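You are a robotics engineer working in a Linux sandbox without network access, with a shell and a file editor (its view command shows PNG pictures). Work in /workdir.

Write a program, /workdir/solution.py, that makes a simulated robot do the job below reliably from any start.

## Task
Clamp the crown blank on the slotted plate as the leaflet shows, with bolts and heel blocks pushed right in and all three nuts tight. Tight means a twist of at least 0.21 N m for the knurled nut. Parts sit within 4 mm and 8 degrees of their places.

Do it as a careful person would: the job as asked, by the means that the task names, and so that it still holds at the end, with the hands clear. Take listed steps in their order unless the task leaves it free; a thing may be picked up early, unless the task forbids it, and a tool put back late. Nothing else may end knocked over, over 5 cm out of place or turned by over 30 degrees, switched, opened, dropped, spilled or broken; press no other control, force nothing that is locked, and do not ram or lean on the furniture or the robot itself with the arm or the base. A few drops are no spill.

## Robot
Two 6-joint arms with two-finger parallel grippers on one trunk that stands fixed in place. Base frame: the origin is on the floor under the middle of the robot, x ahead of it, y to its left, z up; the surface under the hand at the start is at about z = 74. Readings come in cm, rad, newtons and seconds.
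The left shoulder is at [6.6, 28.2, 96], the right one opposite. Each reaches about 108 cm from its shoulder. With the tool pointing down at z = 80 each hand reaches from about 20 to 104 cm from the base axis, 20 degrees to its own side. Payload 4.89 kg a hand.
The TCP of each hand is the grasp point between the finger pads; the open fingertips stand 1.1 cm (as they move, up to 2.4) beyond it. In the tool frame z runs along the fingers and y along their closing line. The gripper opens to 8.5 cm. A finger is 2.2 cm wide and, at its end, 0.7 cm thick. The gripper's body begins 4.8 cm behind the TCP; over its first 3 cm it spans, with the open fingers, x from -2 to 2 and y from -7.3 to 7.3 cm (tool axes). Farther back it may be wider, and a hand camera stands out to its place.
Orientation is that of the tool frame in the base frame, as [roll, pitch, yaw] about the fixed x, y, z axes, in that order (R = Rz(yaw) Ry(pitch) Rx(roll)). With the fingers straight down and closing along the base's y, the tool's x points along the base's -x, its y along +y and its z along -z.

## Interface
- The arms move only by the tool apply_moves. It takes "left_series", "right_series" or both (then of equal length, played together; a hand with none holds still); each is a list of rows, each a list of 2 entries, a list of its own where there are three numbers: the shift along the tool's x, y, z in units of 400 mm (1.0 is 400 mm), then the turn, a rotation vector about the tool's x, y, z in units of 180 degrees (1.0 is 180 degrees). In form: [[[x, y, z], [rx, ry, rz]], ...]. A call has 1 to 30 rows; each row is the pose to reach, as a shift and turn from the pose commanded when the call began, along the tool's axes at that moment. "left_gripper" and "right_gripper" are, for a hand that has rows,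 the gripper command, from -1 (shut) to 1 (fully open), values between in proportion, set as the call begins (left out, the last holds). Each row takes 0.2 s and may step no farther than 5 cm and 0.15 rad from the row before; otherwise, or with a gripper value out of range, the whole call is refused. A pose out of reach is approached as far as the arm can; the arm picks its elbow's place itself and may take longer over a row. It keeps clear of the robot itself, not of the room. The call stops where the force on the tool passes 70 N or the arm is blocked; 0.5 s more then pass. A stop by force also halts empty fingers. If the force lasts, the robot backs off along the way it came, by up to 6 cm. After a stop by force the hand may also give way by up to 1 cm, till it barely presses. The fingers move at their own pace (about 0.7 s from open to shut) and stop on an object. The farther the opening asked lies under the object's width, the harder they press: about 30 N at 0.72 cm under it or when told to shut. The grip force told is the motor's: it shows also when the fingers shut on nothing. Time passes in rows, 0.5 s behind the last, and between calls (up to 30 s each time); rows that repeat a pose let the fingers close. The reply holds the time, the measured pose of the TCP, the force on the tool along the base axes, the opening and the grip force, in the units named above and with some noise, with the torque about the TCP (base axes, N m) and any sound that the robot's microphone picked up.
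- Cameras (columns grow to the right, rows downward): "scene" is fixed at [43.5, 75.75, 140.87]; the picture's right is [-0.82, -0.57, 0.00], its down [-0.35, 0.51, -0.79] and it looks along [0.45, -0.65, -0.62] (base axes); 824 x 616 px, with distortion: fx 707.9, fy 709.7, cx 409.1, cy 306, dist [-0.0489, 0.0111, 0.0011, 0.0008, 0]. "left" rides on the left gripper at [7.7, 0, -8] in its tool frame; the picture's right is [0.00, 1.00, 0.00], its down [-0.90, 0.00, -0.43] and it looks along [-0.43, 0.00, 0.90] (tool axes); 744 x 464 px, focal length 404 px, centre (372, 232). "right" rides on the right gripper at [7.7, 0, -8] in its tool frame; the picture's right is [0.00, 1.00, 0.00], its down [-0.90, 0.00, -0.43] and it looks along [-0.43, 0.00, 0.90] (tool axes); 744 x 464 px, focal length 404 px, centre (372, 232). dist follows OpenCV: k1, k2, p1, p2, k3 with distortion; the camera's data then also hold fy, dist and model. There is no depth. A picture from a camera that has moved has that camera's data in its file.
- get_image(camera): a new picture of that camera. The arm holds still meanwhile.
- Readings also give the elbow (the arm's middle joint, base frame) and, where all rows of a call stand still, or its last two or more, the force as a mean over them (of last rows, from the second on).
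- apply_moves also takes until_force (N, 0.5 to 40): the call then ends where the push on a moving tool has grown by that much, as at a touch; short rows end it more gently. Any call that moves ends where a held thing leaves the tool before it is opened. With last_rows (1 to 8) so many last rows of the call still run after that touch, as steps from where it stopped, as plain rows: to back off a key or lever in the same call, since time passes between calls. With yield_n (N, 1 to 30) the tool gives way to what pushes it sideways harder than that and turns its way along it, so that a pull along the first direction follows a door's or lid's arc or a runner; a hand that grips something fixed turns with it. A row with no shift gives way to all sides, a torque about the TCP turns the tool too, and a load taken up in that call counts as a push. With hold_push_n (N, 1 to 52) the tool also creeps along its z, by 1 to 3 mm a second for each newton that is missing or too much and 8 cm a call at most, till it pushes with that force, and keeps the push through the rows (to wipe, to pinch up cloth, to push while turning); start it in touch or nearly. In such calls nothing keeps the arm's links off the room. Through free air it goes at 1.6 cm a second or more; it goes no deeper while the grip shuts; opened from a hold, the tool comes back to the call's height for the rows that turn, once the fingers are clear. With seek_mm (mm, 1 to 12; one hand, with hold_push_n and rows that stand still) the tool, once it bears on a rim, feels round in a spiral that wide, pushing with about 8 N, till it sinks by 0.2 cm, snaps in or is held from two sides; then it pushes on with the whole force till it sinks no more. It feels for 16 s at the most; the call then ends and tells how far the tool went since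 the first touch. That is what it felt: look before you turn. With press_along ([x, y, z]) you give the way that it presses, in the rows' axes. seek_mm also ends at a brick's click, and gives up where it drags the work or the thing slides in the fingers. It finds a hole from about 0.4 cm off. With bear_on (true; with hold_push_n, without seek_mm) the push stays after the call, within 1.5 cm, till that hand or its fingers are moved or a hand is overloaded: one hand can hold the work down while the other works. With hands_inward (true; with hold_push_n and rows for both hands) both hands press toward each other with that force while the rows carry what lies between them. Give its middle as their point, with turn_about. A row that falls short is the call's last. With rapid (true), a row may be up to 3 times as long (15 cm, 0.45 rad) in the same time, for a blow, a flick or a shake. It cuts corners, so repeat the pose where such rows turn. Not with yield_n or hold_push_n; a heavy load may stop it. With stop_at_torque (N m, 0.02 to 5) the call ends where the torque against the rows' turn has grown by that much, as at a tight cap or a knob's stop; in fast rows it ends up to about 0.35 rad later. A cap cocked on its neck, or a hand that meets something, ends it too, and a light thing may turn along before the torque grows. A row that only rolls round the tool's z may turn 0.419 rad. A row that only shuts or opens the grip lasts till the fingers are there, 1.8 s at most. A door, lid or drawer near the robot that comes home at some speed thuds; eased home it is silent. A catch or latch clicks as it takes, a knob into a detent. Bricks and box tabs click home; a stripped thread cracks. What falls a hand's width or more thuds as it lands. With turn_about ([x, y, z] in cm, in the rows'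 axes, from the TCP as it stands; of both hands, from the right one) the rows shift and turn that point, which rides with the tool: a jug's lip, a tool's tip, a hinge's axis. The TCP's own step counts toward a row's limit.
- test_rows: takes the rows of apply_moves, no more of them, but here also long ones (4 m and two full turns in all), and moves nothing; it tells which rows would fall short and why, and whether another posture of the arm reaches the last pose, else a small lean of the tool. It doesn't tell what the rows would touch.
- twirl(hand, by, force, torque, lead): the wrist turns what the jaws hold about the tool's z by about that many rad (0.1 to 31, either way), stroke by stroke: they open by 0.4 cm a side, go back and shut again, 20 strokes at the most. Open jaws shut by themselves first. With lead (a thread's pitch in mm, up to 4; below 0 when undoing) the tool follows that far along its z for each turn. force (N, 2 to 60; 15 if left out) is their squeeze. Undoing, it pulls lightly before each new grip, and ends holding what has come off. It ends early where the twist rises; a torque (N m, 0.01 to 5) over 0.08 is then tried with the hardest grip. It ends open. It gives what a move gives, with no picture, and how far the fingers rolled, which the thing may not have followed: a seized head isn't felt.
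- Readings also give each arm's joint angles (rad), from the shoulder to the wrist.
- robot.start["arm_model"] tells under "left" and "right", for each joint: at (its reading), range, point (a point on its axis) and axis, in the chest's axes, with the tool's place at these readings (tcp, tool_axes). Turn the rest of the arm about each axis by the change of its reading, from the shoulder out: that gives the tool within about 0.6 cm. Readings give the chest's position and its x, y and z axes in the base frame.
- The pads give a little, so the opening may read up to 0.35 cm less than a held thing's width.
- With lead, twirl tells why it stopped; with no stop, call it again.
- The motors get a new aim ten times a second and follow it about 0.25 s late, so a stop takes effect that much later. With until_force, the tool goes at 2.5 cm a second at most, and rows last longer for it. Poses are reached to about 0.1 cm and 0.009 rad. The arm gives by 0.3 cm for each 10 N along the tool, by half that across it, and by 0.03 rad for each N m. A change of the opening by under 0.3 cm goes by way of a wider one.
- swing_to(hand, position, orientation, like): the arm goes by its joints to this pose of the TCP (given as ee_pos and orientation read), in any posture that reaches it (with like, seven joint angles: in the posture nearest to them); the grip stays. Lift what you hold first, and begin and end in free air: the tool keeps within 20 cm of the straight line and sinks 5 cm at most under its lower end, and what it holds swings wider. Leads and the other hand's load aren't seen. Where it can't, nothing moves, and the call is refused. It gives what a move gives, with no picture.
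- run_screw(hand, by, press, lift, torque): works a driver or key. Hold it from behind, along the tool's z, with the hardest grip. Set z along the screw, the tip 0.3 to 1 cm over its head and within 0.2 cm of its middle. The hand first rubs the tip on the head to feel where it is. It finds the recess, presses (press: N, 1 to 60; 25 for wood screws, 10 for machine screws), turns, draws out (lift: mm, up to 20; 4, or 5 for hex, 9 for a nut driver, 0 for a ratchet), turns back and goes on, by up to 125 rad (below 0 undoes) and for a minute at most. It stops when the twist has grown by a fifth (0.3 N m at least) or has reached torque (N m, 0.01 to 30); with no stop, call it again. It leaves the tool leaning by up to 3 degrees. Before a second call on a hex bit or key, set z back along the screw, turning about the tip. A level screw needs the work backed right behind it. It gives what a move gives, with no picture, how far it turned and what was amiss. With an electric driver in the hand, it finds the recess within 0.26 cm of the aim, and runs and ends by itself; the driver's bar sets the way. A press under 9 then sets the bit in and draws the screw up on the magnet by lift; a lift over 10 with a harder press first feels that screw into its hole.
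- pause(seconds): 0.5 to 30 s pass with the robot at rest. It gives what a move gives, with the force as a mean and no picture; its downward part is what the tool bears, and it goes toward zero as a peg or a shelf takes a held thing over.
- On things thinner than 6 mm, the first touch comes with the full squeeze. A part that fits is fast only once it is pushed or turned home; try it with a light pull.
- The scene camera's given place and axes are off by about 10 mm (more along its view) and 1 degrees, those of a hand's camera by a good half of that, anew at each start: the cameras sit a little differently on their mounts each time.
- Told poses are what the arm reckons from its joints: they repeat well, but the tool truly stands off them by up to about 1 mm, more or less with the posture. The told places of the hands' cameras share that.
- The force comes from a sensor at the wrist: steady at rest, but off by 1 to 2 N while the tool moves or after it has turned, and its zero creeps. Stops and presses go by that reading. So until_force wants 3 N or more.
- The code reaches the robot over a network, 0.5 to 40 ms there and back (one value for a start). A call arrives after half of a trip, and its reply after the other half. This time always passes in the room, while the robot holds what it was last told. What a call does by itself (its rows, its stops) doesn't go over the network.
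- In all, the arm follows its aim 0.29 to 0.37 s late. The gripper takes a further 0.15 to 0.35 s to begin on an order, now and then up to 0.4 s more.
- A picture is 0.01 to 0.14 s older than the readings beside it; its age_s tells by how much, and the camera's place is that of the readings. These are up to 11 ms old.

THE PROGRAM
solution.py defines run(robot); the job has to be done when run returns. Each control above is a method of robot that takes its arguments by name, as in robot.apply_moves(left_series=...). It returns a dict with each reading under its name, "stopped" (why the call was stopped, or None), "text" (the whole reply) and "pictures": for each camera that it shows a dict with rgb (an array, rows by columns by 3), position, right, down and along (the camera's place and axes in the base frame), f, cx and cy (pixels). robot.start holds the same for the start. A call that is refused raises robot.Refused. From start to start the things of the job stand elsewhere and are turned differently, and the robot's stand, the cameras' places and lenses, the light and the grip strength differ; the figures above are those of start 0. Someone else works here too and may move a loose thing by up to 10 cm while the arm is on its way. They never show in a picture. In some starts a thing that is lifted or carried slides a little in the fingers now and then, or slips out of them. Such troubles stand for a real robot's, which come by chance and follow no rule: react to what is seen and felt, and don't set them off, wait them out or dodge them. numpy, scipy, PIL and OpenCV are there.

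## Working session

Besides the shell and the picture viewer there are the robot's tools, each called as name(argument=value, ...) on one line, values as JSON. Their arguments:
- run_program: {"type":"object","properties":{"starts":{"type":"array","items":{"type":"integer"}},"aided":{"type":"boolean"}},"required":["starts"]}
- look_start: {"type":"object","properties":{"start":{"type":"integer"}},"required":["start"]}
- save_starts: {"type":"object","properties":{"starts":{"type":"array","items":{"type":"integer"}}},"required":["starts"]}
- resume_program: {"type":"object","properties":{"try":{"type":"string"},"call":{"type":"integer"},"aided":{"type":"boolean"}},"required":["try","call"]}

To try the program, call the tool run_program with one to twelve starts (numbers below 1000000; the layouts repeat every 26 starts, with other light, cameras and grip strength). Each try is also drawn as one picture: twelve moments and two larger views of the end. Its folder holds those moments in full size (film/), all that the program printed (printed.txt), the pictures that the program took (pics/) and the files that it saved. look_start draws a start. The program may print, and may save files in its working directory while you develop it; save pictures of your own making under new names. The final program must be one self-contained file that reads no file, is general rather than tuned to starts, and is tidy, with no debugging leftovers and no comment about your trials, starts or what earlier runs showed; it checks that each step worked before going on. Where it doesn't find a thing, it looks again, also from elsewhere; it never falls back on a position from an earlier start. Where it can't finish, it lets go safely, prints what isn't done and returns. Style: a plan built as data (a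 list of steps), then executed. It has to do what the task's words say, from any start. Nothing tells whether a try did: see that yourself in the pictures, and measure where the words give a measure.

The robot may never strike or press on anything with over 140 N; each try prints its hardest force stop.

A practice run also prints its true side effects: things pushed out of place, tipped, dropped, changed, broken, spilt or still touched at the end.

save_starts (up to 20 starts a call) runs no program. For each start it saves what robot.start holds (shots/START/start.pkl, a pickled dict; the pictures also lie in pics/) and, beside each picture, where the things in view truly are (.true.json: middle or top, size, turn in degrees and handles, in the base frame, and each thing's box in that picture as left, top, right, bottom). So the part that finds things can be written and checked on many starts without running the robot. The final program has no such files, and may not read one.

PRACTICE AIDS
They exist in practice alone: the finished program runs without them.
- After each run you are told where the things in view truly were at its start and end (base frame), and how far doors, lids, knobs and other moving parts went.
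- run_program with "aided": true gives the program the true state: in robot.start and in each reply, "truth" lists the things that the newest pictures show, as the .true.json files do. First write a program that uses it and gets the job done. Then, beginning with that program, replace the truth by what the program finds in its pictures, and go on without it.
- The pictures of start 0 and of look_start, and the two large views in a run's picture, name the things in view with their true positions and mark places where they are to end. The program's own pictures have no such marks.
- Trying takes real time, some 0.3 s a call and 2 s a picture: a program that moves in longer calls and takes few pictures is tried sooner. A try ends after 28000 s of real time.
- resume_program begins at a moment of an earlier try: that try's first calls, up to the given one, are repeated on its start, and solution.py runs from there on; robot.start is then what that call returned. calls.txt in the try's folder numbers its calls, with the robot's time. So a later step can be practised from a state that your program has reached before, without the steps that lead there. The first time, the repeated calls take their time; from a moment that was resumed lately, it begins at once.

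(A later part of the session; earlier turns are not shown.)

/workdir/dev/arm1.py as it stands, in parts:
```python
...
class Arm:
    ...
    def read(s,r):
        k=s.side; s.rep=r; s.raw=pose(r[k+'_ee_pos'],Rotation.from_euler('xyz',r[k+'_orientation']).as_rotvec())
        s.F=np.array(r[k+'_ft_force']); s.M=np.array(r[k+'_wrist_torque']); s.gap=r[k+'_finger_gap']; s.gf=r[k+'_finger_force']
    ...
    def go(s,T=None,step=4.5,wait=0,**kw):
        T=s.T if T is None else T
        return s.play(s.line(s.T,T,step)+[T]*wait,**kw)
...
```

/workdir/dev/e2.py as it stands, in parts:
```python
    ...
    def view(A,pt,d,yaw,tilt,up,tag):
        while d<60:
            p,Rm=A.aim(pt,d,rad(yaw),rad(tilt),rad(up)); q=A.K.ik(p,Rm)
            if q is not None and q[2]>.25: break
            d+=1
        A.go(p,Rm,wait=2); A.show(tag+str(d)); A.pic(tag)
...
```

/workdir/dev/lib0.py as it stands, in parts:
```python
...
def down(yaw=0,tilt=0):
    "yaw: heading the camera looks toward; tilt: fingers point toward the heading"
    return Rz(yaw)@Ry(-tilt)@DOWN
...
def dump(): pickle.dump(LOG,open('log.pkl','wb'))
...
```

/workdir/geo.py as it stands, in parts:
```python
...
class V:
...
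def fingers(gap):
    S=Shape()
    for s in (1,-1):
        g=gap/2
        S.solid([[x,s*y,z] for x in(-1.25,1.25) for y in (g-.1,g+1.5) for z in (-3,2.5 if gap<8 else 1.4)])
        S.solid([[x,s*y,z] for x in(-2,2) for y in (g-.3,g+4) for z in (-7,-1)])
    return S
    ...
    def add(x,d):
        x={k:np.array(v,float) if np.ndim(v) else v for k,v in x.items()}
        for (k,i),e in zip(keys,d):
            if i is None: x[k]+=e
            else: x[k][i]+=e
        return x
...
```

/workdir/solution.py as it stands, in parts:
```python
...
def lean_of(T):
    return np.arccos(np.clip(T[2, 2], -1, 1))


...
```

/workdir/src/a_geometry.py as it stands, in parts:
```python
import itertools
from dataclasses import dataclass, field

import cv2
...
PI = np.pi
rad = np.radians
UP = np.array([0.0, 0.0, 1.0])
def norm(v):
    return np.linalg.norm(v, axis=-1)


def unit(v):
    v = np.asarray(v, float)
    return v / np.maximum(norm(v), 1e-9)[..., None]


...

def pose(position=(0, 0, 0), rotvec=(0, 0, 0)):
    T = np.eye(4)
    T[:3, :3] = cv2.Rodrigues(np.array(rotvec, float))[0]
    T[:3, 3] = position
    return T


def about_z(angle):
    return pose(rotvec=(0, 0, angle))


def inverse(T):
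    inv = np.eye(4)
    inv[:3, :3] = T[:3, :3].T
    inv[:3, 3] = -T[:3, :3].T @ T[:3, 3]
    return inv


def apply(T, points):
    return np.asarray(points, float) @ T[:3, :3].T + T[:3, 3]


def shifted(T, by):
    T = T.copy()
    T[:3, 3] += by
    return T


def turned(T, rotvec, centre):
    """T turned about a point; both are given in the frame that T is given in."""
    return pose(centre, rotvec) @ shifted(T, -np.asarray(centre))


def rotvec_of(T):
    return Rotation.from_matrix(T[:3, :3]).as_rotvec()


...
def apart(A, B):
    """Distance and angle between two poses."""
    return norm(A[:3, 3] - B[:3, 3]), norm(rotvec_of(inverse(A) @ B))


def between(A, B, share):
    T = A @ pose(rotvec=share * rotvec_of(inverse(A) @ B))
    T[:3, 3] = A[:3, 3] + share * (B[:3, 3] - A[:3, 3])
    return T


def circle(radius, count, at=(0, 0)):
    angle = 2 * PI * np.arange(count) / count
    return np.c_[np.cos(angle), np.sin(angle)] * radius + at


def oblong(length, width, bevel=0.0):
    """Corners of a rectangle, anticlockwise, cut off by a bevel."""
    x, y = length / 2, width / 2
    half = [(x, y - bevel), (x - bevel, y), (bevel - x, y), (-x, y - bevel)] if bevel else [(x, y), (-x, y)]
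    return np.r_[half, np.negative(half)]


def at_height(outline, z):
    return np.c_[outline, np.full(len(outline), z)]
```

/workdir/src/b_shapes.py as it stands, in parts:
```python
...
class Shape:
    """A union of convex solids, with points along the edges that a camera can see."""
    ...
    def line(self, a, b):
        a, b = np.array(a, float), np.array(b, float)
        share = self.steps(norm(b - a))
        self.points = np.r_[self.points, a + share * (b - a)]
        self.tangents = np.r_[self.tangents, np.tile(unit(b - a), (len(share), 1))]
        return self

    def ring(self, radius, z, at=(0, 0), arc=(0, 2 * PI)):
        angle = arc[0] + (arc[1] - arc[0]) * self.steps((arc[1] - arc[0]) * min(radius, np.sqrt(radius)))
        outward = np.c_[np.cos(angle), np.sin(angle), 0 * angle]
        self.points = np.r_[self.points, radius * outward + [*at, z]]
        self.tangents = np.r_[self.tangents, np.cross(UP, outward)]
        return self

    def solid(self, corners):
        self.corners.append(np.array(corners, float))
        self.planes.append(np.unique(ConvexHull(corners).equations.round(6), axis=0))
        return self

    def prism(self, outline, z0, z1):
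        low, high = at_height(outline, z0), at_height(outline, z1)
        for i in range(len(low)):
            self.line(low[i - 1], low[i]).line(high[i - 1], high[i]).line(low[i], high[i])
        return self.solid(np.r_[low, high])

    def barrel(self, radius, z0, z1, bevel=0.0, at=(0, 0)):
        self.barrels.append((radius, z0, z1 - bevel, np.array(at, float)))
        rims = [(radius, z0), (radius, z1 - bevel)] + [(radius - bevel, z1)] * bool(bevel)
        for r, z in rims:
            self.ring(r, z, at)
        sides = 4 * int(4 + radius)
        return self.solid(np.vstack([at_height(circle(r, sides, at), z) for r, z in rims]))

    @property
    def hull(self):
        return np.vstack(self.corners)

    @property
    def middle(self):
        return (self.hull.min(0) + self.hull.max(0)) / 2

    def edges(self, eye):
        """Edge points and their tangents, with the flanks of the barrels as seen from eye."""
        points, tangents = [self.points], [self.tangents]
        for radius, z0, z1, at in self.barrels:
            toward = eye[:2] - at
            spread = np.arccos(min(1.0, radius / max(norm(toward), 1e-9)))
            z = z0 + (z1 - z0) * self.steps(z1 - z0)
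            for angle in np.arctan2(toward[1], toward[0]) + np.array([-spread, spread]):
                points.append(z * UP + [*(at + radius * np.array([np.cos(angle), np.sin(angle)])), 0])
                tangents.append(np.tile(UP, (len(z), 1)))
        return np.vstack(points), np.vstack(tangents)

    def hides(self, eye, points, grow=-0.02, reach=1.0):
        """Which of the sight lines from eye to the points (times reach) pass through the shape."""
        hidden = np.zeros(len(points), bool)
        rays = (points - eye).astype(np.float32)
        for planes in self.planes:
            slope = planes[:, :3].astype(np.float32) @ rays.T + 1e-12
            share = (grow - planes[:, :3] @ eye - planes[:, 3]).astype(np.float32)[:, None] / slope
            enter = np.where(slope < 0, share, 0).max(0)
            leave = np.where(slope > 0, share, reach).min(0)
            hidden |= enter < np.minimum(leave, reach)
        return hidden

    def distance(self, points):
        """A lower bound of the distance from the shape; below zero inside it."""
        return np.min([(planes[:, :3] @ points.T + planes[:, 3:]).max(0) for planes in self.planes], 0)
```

```bash
cd /workdir && python3 - <<'E'
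import pickle,os
for d in sorted(os.listdir('shots'))[:40]:
    s=pickle.load(open(f'shots/{d}/start.pkl','rb'))
    print([(round(s['pictures'][c]['f'],1),s['pictures'][c]['cx'],'dist' in s['pictures'][c]) for c in('left',)][0],end=' ')
print(s['pictures']['left'].keys(), s.keys())
E
python3 - <<'E'
import re
p='/workdir/src/a_geometry.py'; s=open(p).read()
s=s.replace('''import itertools
from dataclasses import dataclass, field
''','''"""Clamps the crown blank on the slotted plate, in the order that the leaflet shows.

The hand cameras are calibrated on the plate and find the parts by colour and outline.
PLAN, at the end of the file, lists the steps; each is repeated till its check passes.
"""

from dataclasses import dataclass
from functools import cached_property, lru_cache
from itertools import product
''')
s=s.replace('''def pose(position''','''def ramp(value, zero, one):
    return np.clip((value - zero) / (one - zero), 0, 1)


def pose(position''')
s=s.replace('''    T[:3, 3] += by
''','''    T[..., :3, 3] += by
''')
s=s.replace('''def turned(T''','''def raised(T, by):
    return shifted(T, by * UP)


def turned(T''')
s=s.replace('''def at_height(outline, z):
    return np.c_[outline, np.full(len(outline), z)]
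''','''def at_height(outline, *heights):
    return np.vstack([np.c_[outline, np.full(len(outline), z)] for z in heights])
''')
open(p,'w').write(s)
p='/workdir/src/b_shapes.py'; s=open(p).read()
s=s.replace('@property','@cached_property')
s=s.replace('''    def edges(self, eye):''','''    @cached_property
    def radius(self):
        return norm(self.hull - self.middle).max()

    def edges(self, eye):''')
a=s.index('    def hides('); b=s.index('    def distance(')
s=s[:a]+'''    def entries(self, eye, points, grow=-0.02):
        """For each solid, at what share of the way from eye to each point it begins; inf if it is missed."""
        rays, found = (points - eye).astype(np.float32), []
        for planes in self.planes:
            slope = planes[:, :3].astype(np.float32) @ rays.T + 1e-12
            share = (grow - planes[:, :3] @ eye - planes[:, 3]).astype(np.float32)[:, None] / slope
            enter = np.where(slope < 0, share, 0).max(0)
            leave = np.where(slope > 0, share, np.inf).min(0)
            found.append(np.where(enter < leave, enter, np.inf))
        return np.array(found)

    def hides(self, eye, points, grow=-0.02):
        return self.entries(eye, points, grow).min(0) < 1

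'''+s[b:]
open(p,'w').write(s)
E
cat > src/c_catalogue.py <<'E'
# ------------------------------------------------------ the things of the job
# A thing's frame has its origin under it, where it stands, and z up.

ROUND = 24                      # a round thing is tried in so many turns
RIM, PLATE_TOP = 1.2, 3.0       # heights of the green base and of the plate
SLOTS = 2 * PI / 3 * np.arange(3)
ON_FOOT, ON_HEAD = (0, 0, -1), (0, 0, 1)


@dataclass(frozen=True)
class Pinch:
    """A pair of faces or flanks by which a part can be held."""
    point: tuple
    width: float
    face: tuple                 # length and height of what a pad can touch
    turns: tuple = (0,)         # of the closing line about z, from the part's y, in degrees
    cost: float = 0.0


@dataclass(eq=False)
class Kind:
    name: str
    shape: Shape
    colours: tuple = ()         # one for each solid; the last is looked for
    count: int = 1
    symmetry: int = 1
    downs: tuple = (ON_FOOT,)   # what may point down when it lies on a flat
    pinches: tuple = ()

    @cached_property
    def turns(self):
        return np.array([about_z(2 * PI * k / self.symmetry) for k in range(self.symmetry)])

    def resting(self, down):
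        """Its pose on a flat, with its middle over the origin."""
        axis = np.cross(down, -UP) if any(down[:2]) else (0, 1, 0)
        T = pose(rotvec=unit(axis) * np.arccos(-unit(down)[2]))
        return shifted(T, -np.r_[apply(T, self.shape.middle)[:2], apply(T, self.shape.hull)[:, 2].min()])

    @cached_property
    def rests(self):
        return [about_z(2 * PI * k / ROUND) @ self.resting(down) for down in self.downs
                for k in range(ROUND if any(down[:2]) else ROUND // self.symmetry)]


def plate_shape():
    shape = Shape(0.15).barrel(1.15, PLATE_TOP, 5.4, 0.24).ring(12.3, RIM)
    shape.solid(at_height(circle(12.3, 48), 0, RIM)).solid(at_height(circle(9.5, 48), RIM, PLATE_TOP - 0.04))
    for angle in SLOTS:
        slot = about_z(angle)
        for z, notch in ((PLATE_TOP - 0.04, 0.076), (RIM, 0.132)):
            shape.ring(9.5, z, arc=(angle + notch, angle + SLOTS[1] - notch))
        side = np.array([(9.47, 0.72), (9.08, 0.52), (4.42, 0.52)])
        lips = apply(slot, at_height(np.r_[side, side[::-1] * (1, -1)], PLATE_TOP))
        for a, b in zip(lips, lips[1:]):
            shape.line(a, b)
        shape.ring(0.58, PLATE_TOP, -3.1 * slot[:2, 0])
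        shape.solid(at_height(circle(0.7, 8, -11 * slot[:2, 0]), RIM, RIM + 0.6))
    return shape


def leaflet_shape():
    shape = Shape(0.5)
    face = [(0, -21, 0.65), (0, 21, 0.65), (15, 21, 26.7), (15, -21, 26.7)]
    for i in range(4):
        shape.line(face[i - 1], face[i])
    return shape.solid(np.r_[face, at_height(oblong(21, 42) + (10.5, 0), 0)])


CUPS = [(-2.3, y) for y in (-5.2, 0, 5.2)]
PEGS = [(1.92, y) for y in (-5.2, 0, 5.2)]


def rack_shape():
    shape = Shape(0.3).prism(oblong(7.75, 15.1), 0, 0.95)
    for cup, peg in zip(CUPS, PEGS):
        shape.barrel(0.9, 0.95, 2.3, at=cup).ring(0.53, 2.3, cup)
        shape.solid(at_height(circle(0.8, 12, peg), 0.95, 1.8))
    return shape


def tee_foot(length, neck, height):
    return Shape().prism(oblong(length, 1.8, 0.12), 0, 0.78).prism(oblong(neck, 0.97, 0.1), 0.78, height)


PLATE = Kind("slotted plate", plate_shape(), symmetry=3)
LEAFLET = Kind("leaflet", leaflet_shape())
RACK = Kind("rack", rack_shape(), ("pale",) * 7)
BUTTON = Kind(
    "rest button", Shape(0.1).barrel(0.48, 0, 1.2).barrel(0.79, 1.2, 2.17), ("brass",) * 2,
    count=3, symmetry=ROUND, downs=(ON_FOOT, (1, 0, -0.26), (1, 0, 0), ON_HEAD),
    pinches=(Pinch((0, 0, 1.7), 1.58, (0, 1.0)),))
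BLANK = Kind(
    "crown blank", Shape().barrel(4.2, 0, 1.5).barrel(2.6, 1.5, 3.78).ring(1.25, 3.8), ("pale",) * 2,
    symmetry=ROUND, downs=(ON_FOOT, (1, 0, 0), ON_HEAD),
    pinches=(Pinch((0, 0, 2.7), 5.2, (0, 2.2)), Pinch((0, 0, 0.9), 8.4, (0, 1.2), cost=9))[:1])
BOLT = Kind(
    "tee bolt", tee_foot(2.4, 2.14, 1.6).barrel(0.48, 1.6, 5.2).barrel(0.44, 5.2, 7.9), ("dark",) * 4,
    count=3, symmetry=2, downs=(ON_FOOT, (0, 1, 0.066), (1, 0, 0.108)),
    pinches=tuple(Pinch((0, 0, z), 0.96, (0, 2.0), tuple(range(0, 360, 15)), cost)
                  for z, cost in ((3.0, 0), (4.0, 0.8))))
HEEL = Kind(
    "heel block", tee_foot(2.2, 1.9, 1.8).prism(oblong(2.2, 2.4), 1.8, 4.3), ("dark", "dark", "blue"),
    count=3, symmetry=2, downs=(ON_FOOT, (1, 0, 0), (0, 1, 0), ON_HEAD),
    pinches=(Pinch((0, 0, 3.1), 2.4, (1.6, 2.0), (0, 180)), Pinch((0, 0, 3.1), 2.2, (1.6, 2.0), (90, 270))))
STRAP = Kind(
    "strap clamp",
    Shape().prism([(3.3, 1.2), (-1.3, 1.2), (-2.5, 0.6), (-2.5, -0.6), (-1.3, -1.2), (3.3, -1.2)], 0, 1.4)
    .ring(0.6, 1.39), ("dark",),
    count=3, downs=(ON_FOOT, (0, 1, 0), (0, -1, 0)),
    pinches=(Pinch((0.5, 0, 0.7), 2.4, (1.6, 1.4), (0, 180)), Pinch((2.2, 0, 0.7), 2.4, (1.6, 1.4), (0, 180), 1),
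             Pinch((0.4, 0, 0.7), 5.8, (1.2, 1.4), (90, 270), 2)))
WASHER = Kind(
    "washer", Shape(0.1).barrel(1.2, 0, 0.39).ring(0.58, 0.4), ("pale",),
    count=3, symmetry=ROUND, pinches=(Pinch((0, 0, 0.2), 2.4, (0, 0.4)),))
NUT = Kind(
    "knurled nut", Shape(0.1).barrel(0.95, 0, 0.5).barrel(1.38, 0.5, 1.58).ring(0.55, 1.6), ("brass",) * 2,
    count=3, symmetry=ROUND, downs=(ON_FOOT, (1, 0, 0), ON_HEAD),
    pinches=(Pinch((0, 0, 1.05), 2.8, (0, 1.1)),))
MOVABLE = (RACK, BLANK, HEEL, STRAP, BOLT, NUT, BUTTON, WASHER)


@dataclass(eq=False)
class Thing:
    kind: Kind
    pose: np.ndarray
    fixed: bool = False         # it belongs to the room or is already in its place
    score: float = 1.0          # how well the pictures bear it out

    @property
    def middle(self):
        return apply(self.pose, self.kind.shape.middle)

    @property
    def hull(self):
        return apply(self.pose, self.kind.shape.hull)

    def distance(self, points):
        return self.kind.shape.distance(apply(inverse(self.pose), points))


# ------------------------------------------------------------------- the hand

WIDE_OPEN = 8.5
TOOL_DOWN = pose(rotvec=(0, PI, 0))
CAMERA_MOUNT = pose((7.7, 0, -8.1), (0, -0.445, 0)) @ about_z(PI / 2)


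def tool_pose(position, heading=0.0, tilt=0.0):
    """Fingers down, with their tips swung toward the heading by tilt and the camera behind them."""
    return pose(position, (0, 0, heading)) @ pose(rotvec=(0, -tilt, 0)) @ TOOL_DOWN


def fingertip(gap):
    """How far the tips stand beyond the TCP; they swing on links."""
    return np.sqrt(5.65 ** 2 - (gap / 2 - 0.72) ** 2) - 3.37


def finger_shape(gap):
    """The fingers as their camera sees them, with the edges of the pads."""
    shape, inner, outer, tip = Shape(0.08), gap / 2, gap / 2 + 0.69, fingertip(gap)
    for side in (1, -1):
        for a, b in (((1.03, inner + 0.1, -0.14), (1.03, outer - 0.1, -0.14)), ((0.8, inner, 0), (-0.8, inner, 0)),
                     ((-1.08, inner, -0.3), (-1.08, inner, -3.4)), ((1.08, outer, -0.3), (1.08, outer, -3.4))):
            shape.line(*(np.array([a, b]) * (1, side, 1) + tip * UP))
        for half, profile in ((1.12, ((0, 0), (0.75, 0), (0.75, 3.8), (0, 3.8))),
                              (0.9, ((0.7, 0.4), (1.4, 0.6), (2.0, 3.8), (0.7, 3.8))),
                              (2.0, ((0.1, 3.7), (1.4, 3.7), (1.6, 7), (-inner * 0.6, 7))),
                              (1.2, ((0, 3.4), (2.0, 3.4), (3.4, 4.7), (5.5, 8), (0, 8)))):
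            shape.solid([(x, side * (inner + y), tip - back) for x in (-half, half) for y, back in profile])
    return shape


@lru_cache(maxsize=None)
def hand_balls(gap):
    """Balls (x, y, z, radius) in the tool frame that stand for the hand when it must keep clear."""
    finger = [(x, y, 0, 0) for x in np.linspace(-1.08, 1.08, 5) for y in (0, 0.72)]
    finger += [(x, y, back, 0) for x in (-1.1, 1.1) for y in (0, 0.72) for back in (0.7, 1.4, 2.1, 3)]
    finger += [(x, 1.45, back, 0) for x in (-0.8, 0, 0.8) for back in (0.7, 1.6, 2.5)]
    finger += [(-1.2, 0.9, 4.5, 0.9), (1.2, 0.9, 4.5, 0.9), (0, 1.3, 3.3, 0.9), (0, 2.2, 4.8, 1.3)]
    balls = [(x, gap / 2 + y, fingertip(gap) - back, r) for x, y, back, r in finger]
    balls += [(0, 5.5, -6.5, 2.0), (0, 2, -7.5, 2.4), (8.8, 0.8, -10.2, 3.0)]
    balls += [(x, -y, z, r) for x, y, z, r in balls]
    balls += [(5.5, 0, -12.2, 2.0), (-4.7, 0, -11.5, 3.2)]
    return np.array(balls + [(0, 0, -11, 4.8), (0, 0, -15, 5.0), (0, 0, -19, 5.0), (0, 0, -24.2, 6.5)])


E
sed -i 's/pinches=(Pinch((0, 0, 2.7), 5.2, (0, 2.2)), Pinch((0, 0, 0.9), 8.4, (0, 1.2), cost=9))\[:1\])/pinches=(Pinch((0, 0, 2.7), 5.2, (0, 2.2)),))/' src/c_catalogue.py
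python3 -c "
import pickle; x=pickle.load(open('x1.pkl','rb')); print({k:round(v,3) for k,v in x.items() if '.' in k and 'plate' not in k})" | sed 's/np.float64//g'
```

```text
(404.5, 372.0, False) (404.5, 372.0, False) (404.5, 372.0, False) (404.5, 372.0, False) (404.5, 372.0, False) (404.5, 372.0, False) (404.5, 372.0, False) (404.5, 372.0, False) (404.5, 372.0, False) (404.5, 372.0, False) (404.5, 372.0, False) (404.5, 372.0, False) (404.5, 372.0, False) (404.5, 372.0, False) (404.5, 372.0, False) (404.5, 372.0, False) (404.5, 372.0, False) (404.5, 372.0, False) (404.5, 372.0, False) (404.5, 372.0, False) (404.5, 372.0, False) (404.5, 372.0, False) (404.5, 372.0, False) (404.5, 372.0, False) (404.5, 372.0, False) (404.5, 372.0, False) (404.5, 372.0, False) (404.5, 372.0, False) (404.5, 372.0, False) (404.5, 372.0, False) (404.5, 372.0, False) (404.5, 372.0, False) (404.5, 372.0, False) (404.5, 372.0, False) dict_keys(['position', 'right', 'down', 'along', 'f', 'cx', 'cy', 'age_s', 'rgb']) dict_keys(['stopped', 'text', 'time_s', 'left_ee_pos', 'left_orientation', 'left_ft_force', 'left_wrist_torque', 'left_finger_gap', 'left_finger_force', 'left_joint angles', 'left_elbow', 'right_ee_pos', 'right_orientation', 'right_ft_force', 'right_wrist_torque', 'right_finger_gap', 'right_finger_force', 'right_joint angles', 'right_elbow', 'chest position', 'chest axes', 'pictures', 'arm_model'])
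{'button.r': (0.755), 'button.rs': (0.481), 'button.hs': (1.164), 'button.h': (2.212), 'button.c': (0.031), 'nut.r': (1.339), 'nut.rs': (0.928), 'nut.hs': (0.476), 'nut.h': (1.593), 'nut.c': (-0.001), 'nut.rh': (0.557), 'washer.r': (1.153), 'washer.h': (0.416), 'washer.c': (0.002), 'washer.rh': (0.589), 'blank.r': (4.166), 'blank.hf': (1.484), 'blank.rb': (2.547), 'blank.h': (3.737), 'blank.c': (0.004), 'blank.rh': (1.247), 'bolt.l': (2.377), 'bolt.w': (1.78), 'bolt.hf': (0.781), 'bolt.ln': (2.136), 'bolt.wn': (0.968), 'bolt.hn': (1.592), 'bolt.r': (0.481), 'bolt.h': (7.882), 'bolt.rt': (0.429), 'heel.l': (2.169), 'heel.w': (1.793), 'heel.hf': (0.792), 'heel.ln': (1.896), 'heel.wn': (0.981), 'heel.hn': (1.799), 'heel.lb': (2.149), 'heel.wb': (2.349), 'heel.h': (4.292), 'strap.back': (3.291), 'strap.nose': (2.495), 'strap.sh': (1.295), 'strap.w': (1.179), 'strap.wn': (0.583), 'strap.h': (1.37), 'strap.rh': (0.6)}
```

```bash
cd /workdir && python3 - <<'E'
p='src/c_catalogue.py'; s=open(p).read()
for a,b in (('barrel(0.79, 1.2, 2.17)','barrel(0.77, 1.19, 2.2)'),('barrel(4.2, 0, 1.5).barrel(2.6, 1.5, 3.78).ring(1.25, 3.8)','barrel(4.18, 0, 1.49).barrel(2.57, 1.49, 3.76).ring(1.25, 3.77)'),('oblong(2.2, 2.4), 1.8, 4.3','oblong(2.16, 2.36), 1.8, 4.3'),('barrel(1.2, 0, 0.39)','barrel(1.17, 0, 0.4)'),('barrel(1.38, 0.5, 1.58)','barrel(1.36, 0.5, 1.6)')):
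    assert a in s,a; s=s.replace(a,b)
open(p,'w').write(s)
E
cat > src/d_vision.py <<'E'
# --------------------------------------------------------------------- seeing

COLOURS = ("wood", "brass", "blue", "green", "dark", "pale")


def tints(image):
    """Redness, yellowness and lightness of each pixel."""
    red, green, blue = cv2.split(np.log(image + 8))
    return np.dstack([red - green, green - blue, green])


def table_tint(tint, usual):
    wood = tint[(abs(tint - (0.22, 0.31, 5)) < (0.13, 0.14, 0.9)).all(-1)]
    return np.median(wood, 0) if wood.size > 0.03 * tint.size else usual


def colour_layers(image, tint):
    """How well each pixel fits each of COLOURS, from its tint against the table's."""
    red, yellow, light = cv2.split(tint.astype(np.float32))
    glare = ramp(image[..., :2].min(-1), 225, 245) * ramp(light, 0.12, 0.22)
    wood = ramp(abs(red), 0.14, 0.07) * ramp(abs(yellow), 0.18, 0.1) * ramp(abs(light + 0.15), 0.6, 0.4)
    brass = np.maximum(ramp(yellow - 1.2 * np.minimum(red, 0) * (light > 0.2), 0.12, 0.3),
                       glare * ramp(yellow, -0.25, -0.1))
    blue = ramp(yellow, -0.4, -0.52)
    green = ramp(red, -0.24, -0.34) * ramp(yellow, -0.36, -0.26)
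    plain = (1 - green) * (1 - blue) * (1 - brass)
    dark = plain * ramp(light + 1.2 * np.minimum(yellow, 0), -0.4, -0.7)
    pale = plain * ramp(yellow, -0.08, -0.17) * ramp(light, -0.7, -0.3)
    return np.dstack([wood, brass, blue, green, dark, pale])


class Picture:
    """A picture of a hand camera. Its place follows the arm's latest calibration."""

    def __init__(self, arm, shot):
        self.arm, self.fingers = arm, finger_shape(arm.gap)
        self.focal, self.centre = shot["f"], np.array([shot["cx"], shot["cy"]]) - 0.5
        axes = Rotation.from_matrix(np.c_[shot["right"], shot["down"], shot["along"]])
        self.told = pose(shot["position"], axes.as_rotvec()) @ inverse(CAMERA_MOUNT)
        self.image = cv2.GaussianBlur(np.asarray(shot["rgb"], np.float32), (0, 0), 0.6)
        tint = tints(self.image)
        arm.table_tint = table_tint(tint[::4, ::4], arm.table_tint)
        self.layers = colour_layers(self.image, tint - arm.table_tint).astype(np.float16)
        self.open = ~self.mask(self.fingers, self.tool, 3)
        self.open[:4] = self.open[-4:] = self.open[:, :4] = self.open[:, -4:] = False

    @property
    def tool(self):
        return self.arm.frame @ self.told

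    @property
    def camera(self):
        return self.tool @ self.arm.mount

    @property
    def eye(self):
        return self.camera[:3, 3]

    def project(self, points):
        local = apply(inverse(self.camera), points)
        return local[..., :2] / np.maximum(local[..., 2:], 0.5) * self.focal + self.centre

    def rays(self, pixels):
        return np.c_[(np.atleast_2d(pixels) - self.centre) / self.focal,
                     np.ones(np.size(pixels) // 2)] @ self.camera[:3, :3].T

    def scale(self, point):
        """Pixels to the cm at this point."""
        return self.focal / max(apply(inverse(self.camera), point)[2], 1)

    def index(self, pixels):
        column, row = np.moveaxis(np.rint(pixels).astype(int), -1, 0)
        return row.clip(0, self.image.shape[0] - 1), column.clip(0, self.image.shape[1] - 1)

    def layer(self, colour):
        return self.layers[..., COLOURS.index(colour)]

    def mask(self, shape, T, margin=0):
        mask = np.zeros(self.image.shape[:2], np.uint8)
        for corners in shape.corners:
            cv2.fillConvexPoly(mask, cv2.convexHull(np.rint(self.project(apply(T, corners))).astype(np.int32)), 1)
        return cv2.dilate(mask, np.ones((2 * margin + 1,) * 2)) > 0

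    def sees(self, points, others=()):
        """Which points are in the picture and hidden neither by the fingers nor by the other things."""
        seen, eye = self.open[self.index(self.project(points))], self.eye
        for thing in others:
            rays = unit(points[seen] - eye)
            if (norm(np.cross(rays, thing.middle - eye)) < thing.kind.shape.radius).any():
                local = inverse(thing.pose)
                seen[seen] = ~thing.kind.shape.hides(apply(local, eye), apply(local, points[seen] - 0.4 * rays))
        return seen

    def outline(self, shape, T):
        """The edge points that face the camera, with their pixels and the normals there."""
        eye = apply(inverse(T), self.eye)
        points, tangents = shape.edges(eye)
        facing = ~shape.hides(eye, points)
        return self.trace(apply(T, points[facing]), tangents[facing] @ T[:3, :3].T)

    def trace(self, points, tangents):
        pixels = self.project(points)
        return points, pixels, unit(self.project(points + 0.01 * tangents) - pixels)[:, ::-1] * (1, -1)

    def match(self, outline, keep, reach):
        """Seeks an edge within reach (px) of each kept point.

        Gives the points, the px that each goes along its normal per cm, the offsets found and their weights.
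        """
        points, pixels, normals = (values[keep] for values in outline)
        if not len(points):
            return points, points, np.zeros(0), np.zeros(0)
        across = np.arange(-reach - 1, reach + 1.1, 0.5)
        line = pixels[:, None] + normals[:, None] * across[:, None]
        along = normals[:, None, ::-1] * (1, -1)
        profile = np.mean([cv2.remap(self.image, (line + k * along).astype(np.float32), None, cv2.INTER_CUBIC,
                                     borderMode=cv2.BORDER_REPLICATE) for k in (-1.2, 0, 1.2)], 0)
        contrast = norm(profile[:, 2:] - profile[:, :-2])
        before, here, after = contrast[:, :-2], contrast[:, 1:-1], contrast[:, 2:]
        merit = here * (here >= before) * (here >= after) * np.exp(-(across[2:-2] / reach) ** 2)
        best = np.arange(len(points)), merit.argmax(1)
        bend = np.minimum(before[best] - 2 * here[best] + after[best], -1e-6)
        offsets = across[2:-2][best[1]] + np.clip(0.25 * (before[best] - after[best]) / bend, -0.5, 0.5)
        slopes = np.c_[normals * self.focal, -(normals * (pixels - self.centre)).sum(1)]
        slopes = slopes / apply(inverse(self.camera), points)[:, 2:] @ self.camera[:3, :3].T
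        return points, slopes, offsets, ramp(here[best], 3, 10) * (merit[best] > 0)

    def edges(self, shape, T, reach, others=()):
        outline = self.outline(shape, T)
        return self.match(outline, self.sees(outline[0], others), reach)

    def probes(self, kind, T, width):
        """Pairs of pixels astride the thing's edges, with the colours due there (-1 beside the thing)."""
        points, pixels, normals = (values[::len(values) // 60 + 1] for values in self.outline(kind.shape, T))
        pairs = pixels + np.multiply.outer((-1, 1), normals) * max(1.6, width * self.scale(T[:3, 3]))
        local = inverse(T)
        ends = apply(local, self.eye + self.rays(pairs.reshape(-1, 2)))
        entries = kind.shape.entries(apply(local, self.eye), ends, 0)
        colours = np.array([COLOURS.index(colour) for colour in kind.colours])[entries.argmin(0)]
        return points, pairs, np.where(np.isfinite(entries.min(0)), colours, -1).reshape(2, -1)

    def best_shift(self, kind, T, shifts):
        """Of these shifts (px) of the thing, the one that suits the picture best, and how well."""
        _, pairs, due = self.probes(kind, T, 0.16)
        at = self.index(pairs + shifts[:, None, None])
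        inside, seen = due >= 0, self.open[at]
        colour = self.layers[(*at, np.where(inside, due, COLOURS.index(kind.colours[-1])))] * seen
        tones = self.image[at]
        contrast = ramp(abs(tones[:, 0] - tones[:, 1]).sum(-1), 12, 60) * seen.all(1)
        weights = np.where(inside, 1 / max(inside.sum(), 1), -0.5 / max((~inside).sum(), 1))
        merit = (colour * weights).sum((1, 2)) + contrast.mean(1)
        return shifts[merit.argmax()], merit.max()

    def likeness(self, kind, T, others=()):
        """How well edges and colours bear the thing out (0 to 1), and what share of it is in view."""
        outline = self.outline(kind.shape, T)
        seen = self.sees(outline[0], others)
        points, pairs, due = self.probes(kind, T, 0.16)
        inside = (due >= 0) & self.sees(points, others)
        if seen.sum() < 10 or inside.sum() < 4:
            return 0.0, 0.0
        _, _, offsets, weights = self.match(outline, seen, 2)
        support = np.mean(weights * np.exp(-(offsets / np.hypot(1.1, 0.05 * self.scale(T[:3, 3]))) ** 2))
        fill = self.layers[(*self.index(pairs[inside]), due[inside])].astype(float).mean()
        return support * (0.2 + 0.8 * ramp(fill, 0.1, 0.7)), seen.mean()


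def motion_rows(points, slopes, centre, axes):
    """How the offsets change with a shift along the axes and a turn about them through centre."""
    return np.c_[slopes @ axes, np.cross(points - centre, slopes) @ axes]


def robust_step(rows, offsets, weights, reach, spread, moved):
    """Least squares that discounts stray edges and holds the whole move to about spread."""
    step, stiffness = np.zeros(len(spread)), np.maximum(spread, 1e-6) ** -2.0
    for tolerance in np.array([2, 2, 2, 1, 1, 1, 1]) * reach / 5:
        trust = weights / (1 + ((offsets - rows @ step) / tolerance) ** 2)
        step = np.linalg.solve(rows.T * trust @ rows + np.diag(stiffness), rows.T @ (trust * offsets) - stiffness * moved)
    return step


FLAT = (0.5, 0.5, 0, 0, 0, 0.2)
FREE = (0.5, 0.5, 0.5, 0.2, 0.2, 0.2)


def fit(shape, T, pictures, spread=FLAT, reaches=(5, 3, 2), others=(), axes=np.eye(3)):
    """Moves T till the shape's edges lie on those of the pictures. spread: how far it may go and turn."""
    moved = np.zeros(6)
    for reach in reaches:
        found = [picture.edges(shape, T, reach, others) for picture in pictures]
        points, slopes, offsets, weights = map(np.concatenate, zip(*found))
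        centre = apply(T, shape.middle)
        step = robust_step(motion_rows(points, slopes, centre, axes), offsets,
                           weights * 30 / (weights.sum() + 60), reach, spread, moved)
        T = shifted(turned(T, axes @ step[3:], centre), axes @ step[:3])
        moved += step
    return T


def calibrate(arm, pictures, plate):
    """Fits the camera's mount to the edges of the plate and of the fingers. Gives the plate's pose and the misfit."""
    spread, moved = np.array([1, 1, 1, 0.02, 0.02, 0.02, 2, 2, 2, 0, 0, 0.2]), np.zeros(12)
    for reach in (20, 14, 10, 7, 5, 3, 2, 2):
        rows, offsets, weights = [], [], []
        for picture in pictures:
            pads = picture.trace(apply(picture.tool, picture.fingers.points),
                                 picture.fingers.tangents @ picture.tool[:3, :3].T)
            in_frame = (abs(pads[1] - picture.centre) < picture.centre - 8).all(1) & (reach < 10)
            for (points, slopes, offset, weight), on_table in ((picture.edges(PLATE.shape, plate, reach), 1),
                                                               (picture.match(pads, in_frame, reach), 0)):
                rows.append(np.c_[-motion_rows(points, slopes, picture.eye, picture.camera[:3, :3]),
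                                  on_table * motion_rows(points, slopes, plate[:3, 3], np.eye(3))])
                offsets.append(offset)
                weights.append(weight)
        rows, offsets, weights = map(np.concatenate, (rows, offsets, weights))
        step = robust_step(rows, offsets, weights, reach, spread, moved)
        arm.mount = arm.mount @ pose(step[:3], step[3:6])
        plate = shifted(turned(plate, step[9:], plate[:3, 3]), step[6:9])
        moved += step
    return plate, np.median(abs(offsets[weights > 0]))


E
cat > src/e_arm.py <<'E'
# ------------------------------------------------------------------- the arms

class Setback(Exception):
    """Something did not go as planned."""


FULL_STRETCH = 81.1             # of upper arm and forearm, less a margin
FULL_ROLL = 2.95                # of the last joint, less a margin


class Arm:
    """One arm with its hand and camera. Poses are those of the TCP."""

    def __init__(self, robot, side):
        self.robot, self.side, self.sign = robot, side, 1 if side == "left" else -1
        self.base = np.add(robot.start["chest position"], robot.start["arm_model"][side]["point"][0])
        self.frame = np.eye(4)          # from what this arm reckons to the frame that both share
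        self.mount = CAMERA_MOUNT
        self.lag = np.zeros(3)          # from the told pose to the one that the camera's data give
        self.table_tint = np.array([0.19, 0.3, 4.9])
        self.rest = tool_pose(self.base + (44, 6 * self.sign, 9))
        self.read(robot.start)

    def read(self, reply):
        readings = {name: reply[f"{self.side}_{name}"] for name in
                    ("ee_pos", "orientation", "ft_force", "wrist_torque", "finger_gap", "finger_force")}
        self.told = pose(readings["ee_pos"], Rotation.from_euler("xyz", readings["orientation"]).as_rotvec())
        self.force, self.torque = np.array(readings["ft_force"]), np.array(readings["wrist_torque"])
        self.gap, self.squeeze = readings["finger_gap"], readings["finger_force"]

    @property
    def pose(self):
        return self.frame @ shifted(self.told, self.lag)

    def look(self):
        picture = Picture(self, self.robot.get_image(camera=self.side)["pictures"][self.side])
        self.lag = picture.told[:3, 3] - self.told[:3, 3]
        return picture

    def posture(self, poses):
        """For these poses: the arm's stretch, the last joint's angle and the places of two wrist joints."""
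        wrist = poses[..., :3, 3] - 24.2 * poses[..., :3, 2]
        out = wrist - self.base
        heading = np.arctan2(out[..., 1], out[..., 0]) + self.sign * np.arcsin(13.4 / np.maximum(norm(out[..., :2]), 14))
        across = np.stack([-np.sin(heading), np.cos(heading), 0 * heading], -1)
        ahead = unit(np.cross(poses[..., :3, 2], across))
        joints = np.stack([wrist - 10 * ahead, wrist - 10 * ahead + 13.4 * self.sign * across], -2)
        roll = np.arctan2(-(ahead * poses[..., :3, 1]).sum(-1), -(ahead * poses[..., :3, 0]).sum(-1))
        return norm(joints[..., 1, :] - self.base), roll, joints

    def strain(self, poses):
        """How awkward these poses are; inf where they are out of reach."""
        stretch, roll, _ = self.posture(poses)
        lean = np.arccos(np.clip(-poses[..., 2, 2], -1, 1))
        able = (stretch < FULL_STRETCH) & (abs(roll) < FULL_ROLL) & (lean < rad(56))
        able &= self.sign * poses[..., 1, 3] > -24
        return np.where(able, (lean / rad(30)) ** 2 + 0.6 * ramp(stretch, 78, FULL_STRETCH) + 0.12 * abs(roll), np.inf)

    def heading_to(self, point):
        return np.arctan2(point[1] - self.base[1], point[0] - self.base[0])

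    def within_reach(self, T):
        for _ in range(3):
            excess = max(0, self.posture(T)[0] - FULL_STRETCH - 0.1)
            T = shifted(T, excess * unit((self.base - T[:3, 3]) * (1, 1, 0)))
        return T

    def viewpoint(self, point, distance, heading, slant):
        """The pose from which the camera sees the point above the fingers, at this slant from the vertical."""
        T = tool_pose(point, heading, slant - 0.29)
        return self.within_reach(T @ pose(-CAMERA_MOUNT[:3, 3] - distance * np.array([-np.sin(0.29), 0, np.cos(0.29)])))

    def route(self, A, B, step=4.5):
        """Poses from A to B, which turn the way that the last joint can go."""
        first, last = self.posture(A)[1], self.posture(B)[1]
        A, B = A @ about_z(first), B @ about_z(last)
        distance, angle = apart(A, B)
        count = int(max(distance / step, (angle + abs(last - first)) / 0.14)) + 1
        return [self.within_reach(between(A, B, share) @ about_z(-first - share * (last - first)))
                for share in np.arange(1, count + 1) / count]

    def play(self, poses, gap=None, **options):
        """Goes through the poses. Gives the reason if it stopped short, else None."""
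        if gap is not None:
            options[f"{self.side}_gripper"] = float(np.clip(2 * gap / WIDE_OPEN - 1, -1, 1))
        for first in range(0, len(poses), 30):
            steps = inverse(self.pose) @ np.array(poses[first:first + 30])
            rows = [[(step[:3, 3] / 40).tolist(), (rotvec_of(step) / PI).tolist()] for step in steps]
            reply = self.robot.apply_moves(**{f"{self.side}_series": rows}, **options)
            self.read(reply)
            if reply["stopped"] or "out of reach" in reply["text"]:
                return reply["stopped"] or "out of reach"
        return None

    def move(self, *corners, gap=None, step=4.5):
        """Goes through free air, with a short halt at each corner."""
        poses, last = [], self.pose
        for corner in map(self.within_reach, corners):
            if sum(apart(last, corner)) > 0.02:
                poses += poses[-1:] + self.route(last, corner, step)
                last = corner
        stopped = self.play(poses or [last], gap)
        if stopped:
            raise Setback(stopped)

    def feel(self, T, step, force=5, **options):
        """Goes toward T till something pushes back. Gives how far short it stopped."""
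        self.play(self.route(self.pose, T, step), until_force=force, **options)
        return apart(self.pose, T)[0]

    def set_gap(self, gap):
        self.play([self.pose], gap)


E
```

```text
(no output)
```

```bash
cd /workdir && cat > src/f_world.py <<'E'
# ------------------------------------------------------- what is on the table

PLAUSIBLE, CERTAIN = 0.42, 0.55     # scores of a find


def sweep(pictures, marks, centre, span):
    """The pose near centre (x, y, z, yaw) at which the marks (points, colour) show best, and how well."""
    for step in (np.array([2, 2, 1, 0.1]), np.array([0.4, 0.4, 1, 0.02])):
        grid = centre + np.array(list(product(*map(np.arange, -span, span + 1e-6, step))))
        cos, sin = np.cos(grid[:, 3:]), np.sin(grid[:, 3:])
        merit, count = np.zeros(len(grid)), np.zeros(len(grid))
        for (x, y, z), colour in ((points.T, colour) for points, colour in marks):
            points = grid[:, None, :3] + np.stack([cos * x - sin * y, sin * x + cos * y, 0 * cos + z], -1)
            for picture in pictures:
                at = picture.index(picture.project(points))
                merit += ((picture.layer(colour)[at].astype(float) - 0.6) * picture.open[at]).sum(1)
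                count += picture.open[at].sum(1)
        best = merit.argmax()
        centre, span = grid[best], np.minimum(span, step)
    return pose(centre[:3], centre[3] * UP), merit[best] / (count[best] + 20)


def hit(picture, pixel, height):
    """Where the sight line of a pixel passes this height."""
    ray = picture.rays(pixel)[0]
    return picture.eye + ray * (height - picture.eye[2]) / min(ray[2], -0.05)


def offset_between(kind, A, B):
    """Distance and angle between two poses of a thing, which turns that look the same don't count in."""
    distance = norm(apply(A, kind.shape.middle) - apply(B, kind.shape.middle))
    if kind.symmetry == ROUND:
        return distance, lean_of(inverse(A) @ B)
    return distance, min(apart(A, B @ turn)[1] for turn in kind.turns)


def overlap(a, b):
    return any(other.distance(apply(one.pose, [solid.mean(0) for solid in one.kind.shape.corners])).min() < 0.15
               for one, other in ((a, b), (b, a)) if other.kind is not RACK or one.kind is RACK)


class World:
    """The things found so far."""

    def __init__(self):
        self.table = 74.0
        self.things = []
        self.overview = []      # pictures that show how far the table goes
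        self.plate = None

    def loose(self, kind=None):
        return [thing for thing in self.things if not thing.fixed and kind in (None, thing.kind)]

    def besides(self, *left_out):
        return [thing for thing in self.things if thing not in left_out]

    def clearance(self, balls, things, enough=2.0):
        """The room between each set of balls (..., count, 4) and the table or the things, up to enough."""
        points, radii = balls[..., :3].reshape(-1, 3), balls[..., 3].ravel()
        room = np.minimum(points[:, 2] - self.table - radii, enough)
        for thing in things:
            near = np.flatnonzero(points[:, 2] - radii < thing.hull[:, 2].max() + enough)
            near = near[norm(points[near] - thing.middle) - radii[near] < thing.kind.shape.radius + enough]
            if len(near):
                room[near] = np.minimum(room[near], thing.distance(points[near]) - radii[near])
        return room.reshape(balls.shape[:-1]).min(-1)

    def spot_plate(self, pictures):
        marks = [(at_height(circle(11.2, 40), RIM), "green"), (at_height(circle(8, 16), PLATE_TOP), "pale"),
                 (at_height(circle(14.5, 16), 0), "wood")]
        T, merit = sweep(pictures, marks, np.array([85, 0, self.table, 0]), np.array([24, 40, 0, 0]))
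        return T if merit > 0.08 else None

    def align_plate(self, picture, T):
        """Centres the plate on its rims and turns it to its slots, the first of them toward the robot."""
        def support(turn):
            _, _, offsets, weights = picture.edges(PLATE.shape, T @ about_z(turn), 3)
            return np.mean(weights * np.exp(-(offsets / 2) ** 2))
        T = fit(PLATE.shape, pose(T[:3, 3]), [picture], (2, 2, 2, 0, 0, 0), (24, 16, 10, 6, 4, 3))
        return T @ about_z(max(np.arange(SLOTS[1], SLOTS[2], 0.02), key=support))

    def find_leaflet(self, pictures):
        along = np.linspace(-20, 20, 24)
        board = [(0.9, y, 2.2) for y in along] + [(x, y, 0.65 + 1.73 * x) for x in (0.5, 1, 2, 3) for y in (-19.5, 19.5)]
        around = [(-1.5, y, 0) for y in along] + [(x, y, 0) for x in (0.5, 1.5) for y in (-25, -23.5, 23.5, 25)]
        T, merit = sweep(pictures, [(np.array(board), "pale"), (np.array(around), "wood")],
                         np.array([105, 0, self.table, 0]), np.array([20, 40, 0, 0.6]))
        if merit > 0.05:
            self.things.append(Thing(LEAFLET, fit(LEAFLET.shape, T, pictures, reaches=(8, 5, 3)), fixed=True))
        return merit > 0.05

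    def unexplained(self, picture, on_fixtures):
        """The pixels over the table that show nothing known."""
        count, labels, stats, _ = cv2.connectedComponentsWithStats((picture.layer("wood") > 0.5).astype(np.uint8))
        wood = np.isin(labels, [k for k in range(1, count) if stats[k, 4] > 4000])
        free = np.zeros(wood.shape, np.uint8)
        if wood.any():
            cv2.fillConvexPoly(free, cv2.convexHull(np.argwhere(wood)[:, ::-1].astype(np.int32)), 1)
        coloured = (free > 0) & picture.open
        grey = coloured.copy()
        for thing in self.things:
            if thing.score > CERTAIN:
                outside = ~picture.mask(thing.kind.shape, thing.pose, 4 if thing.fixed else 2)
                carrier = thing.kind in (PLATE, RACK, BLANK)
                coloured &= outside | carrier
                grey &= outside | (carrier and on_fixtures)
        return {"brass": coloured, "blue": coloured, "dark": grey, "pale": grey}

    def patches(self, picture, kind, free):
        """Middles and half sizes (px) of the patches of the kind's colour; large ones come in tiles."""
        mask = ((picture.layer(kind.colours[-1]) > 0.5) & free).astype(np.uint8)
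        mask = cv2.morphologyEx(cv2.morphologyEx(mask, cv2.MORPH_OPEN, np.ones((3, 3))), cv2.MORPH_CLOSE, np.ones((7, 7)))
        for stats in cv2.connectedComponentsWithStats(mask)[2][1:]:
            corner, size = stats[:2], stats[2:4]
            spot = hit(picture, corner + size / 2, self.table)
            scale = picture.scale(spot)
            tiles = np.ceil(size / (scale * (2.5 * kind.shape.radius + 1)))
            for tile in product(*map(np.arange, tiles)):
                low, high = (corner + (np.add(tile, k) * size / tiles).astype(int) for k in (0, 1))
                area = mask[low[1]:high[1], low[0]:high[0]].sum() / scale ** 2
                if area > 0.1 * kind.shape.radius ** 2 and scale > 5:
                    yield (low + high) / 2, (high - low) * (0.25 if tiles.max() == 1 else 0.5) + 0.4 * scale

    def supports(self, picture, pixel, kind):
        """The heights of what a thing seen at this pixel could be lying on."""
        heights = [self.table]
        for thing in self.things:
            if kind is not RACK and thing.kind in (PLATE, RACK, BLANK):
                for solid in thing.kind.shape.corners:
                    top = solid[:, 2].max() + thing.pose[2, 3]
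                    spot = hit(picture, pixel, top + min(kind.shape.middle[2], 1.5))
                    under, over = thing.distance(at_height([spot[:2]], top - 0.3, top + 0.6))
                    if np.ptp(solid[:, 0]) > 4 and under < 0.5 and over > -0.5:
                        heights.append(top)
        return heights

    def guesses(self, picture, kind, pixel, half):
        """The few distinct poses that suit a patch best."""
        found = []
        for height in self.supports(picture, pixel, kind):
            step = max(2, 0.22 * picture.scale(hit(picture, pixel, height)))
            shifts = np.array(list(product(*(np.arange(-h, h, step) for h in half))))
            for rest in kind.rests:
                middle = apply(rest, kind.shape.middle)
                shift, merit = picture.best_shift(kind, shifted(rest, hit(picture, pixel, height + middle[2]) - middle), shifts)
                found.append((merit, shifted(rest, hit(picture, pixel + shift, height + middle[2]) - middle)))
        chosen = []
        for merit, T in sorted(found, key=lambda guess: -guess[0])[:20]:
            if merit > 0.8 and not any(np.less(offset_between(kind, T, other), (0.7, 0.2)).all() for other in chosen):
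                chosen.append(T)
        return chosen[:8]

    def weigh(self, kind, T, pictures, spread=FLAT):
        """The thing as fitted to those pictures that show it best, with its score."""
        thing = Thing(kind, T)
        others = [other for other in self.things if other.fixed or not overlap(thing, other)]
        shares = {picture: picture.sees(thing.hull).mean() for picture in pictures}
        views = sorted((picture for picture in pictures if shares[picture] > 0.4),
                       key=lambda picture: -shares[picture] * picture.scale(thing.middle))[:5]
        if not views:
            return None
        thing.pose = fit(kind.shape, T, views, spread, (4, 3, 2) if spread is FLAT else (8, 6, 4, 3, 2, 2), others)
        scores, shares = np.transpose([
            view.likeness(kind, fit(kind.shape, thing.pose, [view], (0.07, 0.07, 0.02, 0, 0, 0), (2,), others), others)
            for view in views])
        thing.score = scores @ shares / (shares.sum() + 0.1) - 0.04 * (lean_of(thing.pose) > 0.3)
        return thing if shares.sum() > 0.3 else None

    def admit(self, thing):
        """Takes a find in, unless something better is known there."""
        if thing and thing.score > PLAUSIBLE:
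            rivals = [other for other in self.loose() if overlap(thing, other)]
            if all(thing.score > rival.score for rival in rivals):
                self.things = self.besides(*rivals) + [thing]

    def lacking(self, kind, score=PLAUSIBLE):
        return kind.count - sum(thing.kind is kind and thing.score > score for thing in self.things)

    def search(self, kind, picture, free, pictures):
        for pixel, half in self.patches(picture, kind, free[kind.colours[-1]]):
            poses = [fit(kind.shape, T, [picture]) for T in self.guesses(picture, kind, pixel, half)]
            finds = [self.weigh(kind, T, pictures) for T in poses if picture.likeness(kind, T)[0] > 0.25]
            best = max(filter(None, finds), key=lambda thing: thing.score, default=None)
            if best and best.score < CERTAIN and kind is not RACK:
                leaning = self.weigh(kind, best.pose, pictures, FREE)
                if leaning and leaning.score > max(best.score + 0.1, CERTAIN):
                    best = leaning
            self.admit(best)

    def take_stock(self, pictures, on_fixtures=False):
        """Checks the loose things that the pictures should show, and seeks those that are lacking."""
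        for thing in self.loose():
            seen = self.weigh(thing.kind, thing.pose, pictures) or thing
            thing.pose, thing.score = seen.pose, seen.score
        self.things = [thing for thing in self.things if thing.score > PLAUSIBLE]
        for kind in MOVABLE:
            for rack, at in product(self.loose(RACK), {WASHER: at_height(PEGS, 1.8), BUTTON: at_height(CUPS, 1.1)}.get(kind, [])):
                self.admit(self.weigh(kind, rack.pose @ pose(at), pictures))
            for picture in pictures:
                if self.lacking(kind, CERTAIN) > 0:
                    self.search(kind, picture, self.unexplained(picture, on_fixtures), pictures)
        for kind in MOVABLE:
            spare = sorted(self.loose(kind), key=lambda thing: thing.score)[:max(0, -self.lacking(kind))]
            self.things = self.besides(*spare)


E
cat > dev/s1.py <<'E'
import pickle
def run(robot):
    LOG=[]
    arms=[Arm(robot,'left'),Arm(robot,'right')]; w=World()
    g=robot.get_image
    class R:
        start=robot.start; apply_moves=staticmethod(robot.apply_moves)
        @staticmethod
        def get_image(camera):
            r=g(camera=camera); LOG.append((camera,A.gap,r['pictures'][camera],r.get('truth'))); return r
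    for A in arms: A.robot=R
    arms[1].move(arms[1].rest)
    try:
      for A in arms:
        P=[]
        for x,y,d,s in ((70,33,38,20),(95,33,42,35),(95,11,42,35),(70,11,38,20)):
            A.move(A.viewpoint((x,y*A.sign,74),d,0,rad(s))); P.append(A.look())
        T=w.spot_plate(P); c=T[:3,3]+3*UP
        for d,h,s,gp in ((29,0,15,8.5),(27,-65,30,5),(27,65,20,2.5)):
            A.move(A.viewpoint(c,d,A.heading_to(c)+rad(h)*A.sign,rad(s)),gap=gp); P.append(A.look())
        A.move(A.rest,gap=8.5)
    finally: pickle.dump(({k:v for k,v in robot.start.items() if k!='pictures'},LOG),open('log.pkl','wb'))
E
cat src/[a-f]_*.py dev/s1.py > solution.py; python3 -c "import solution"
```

```text
(no output)
```

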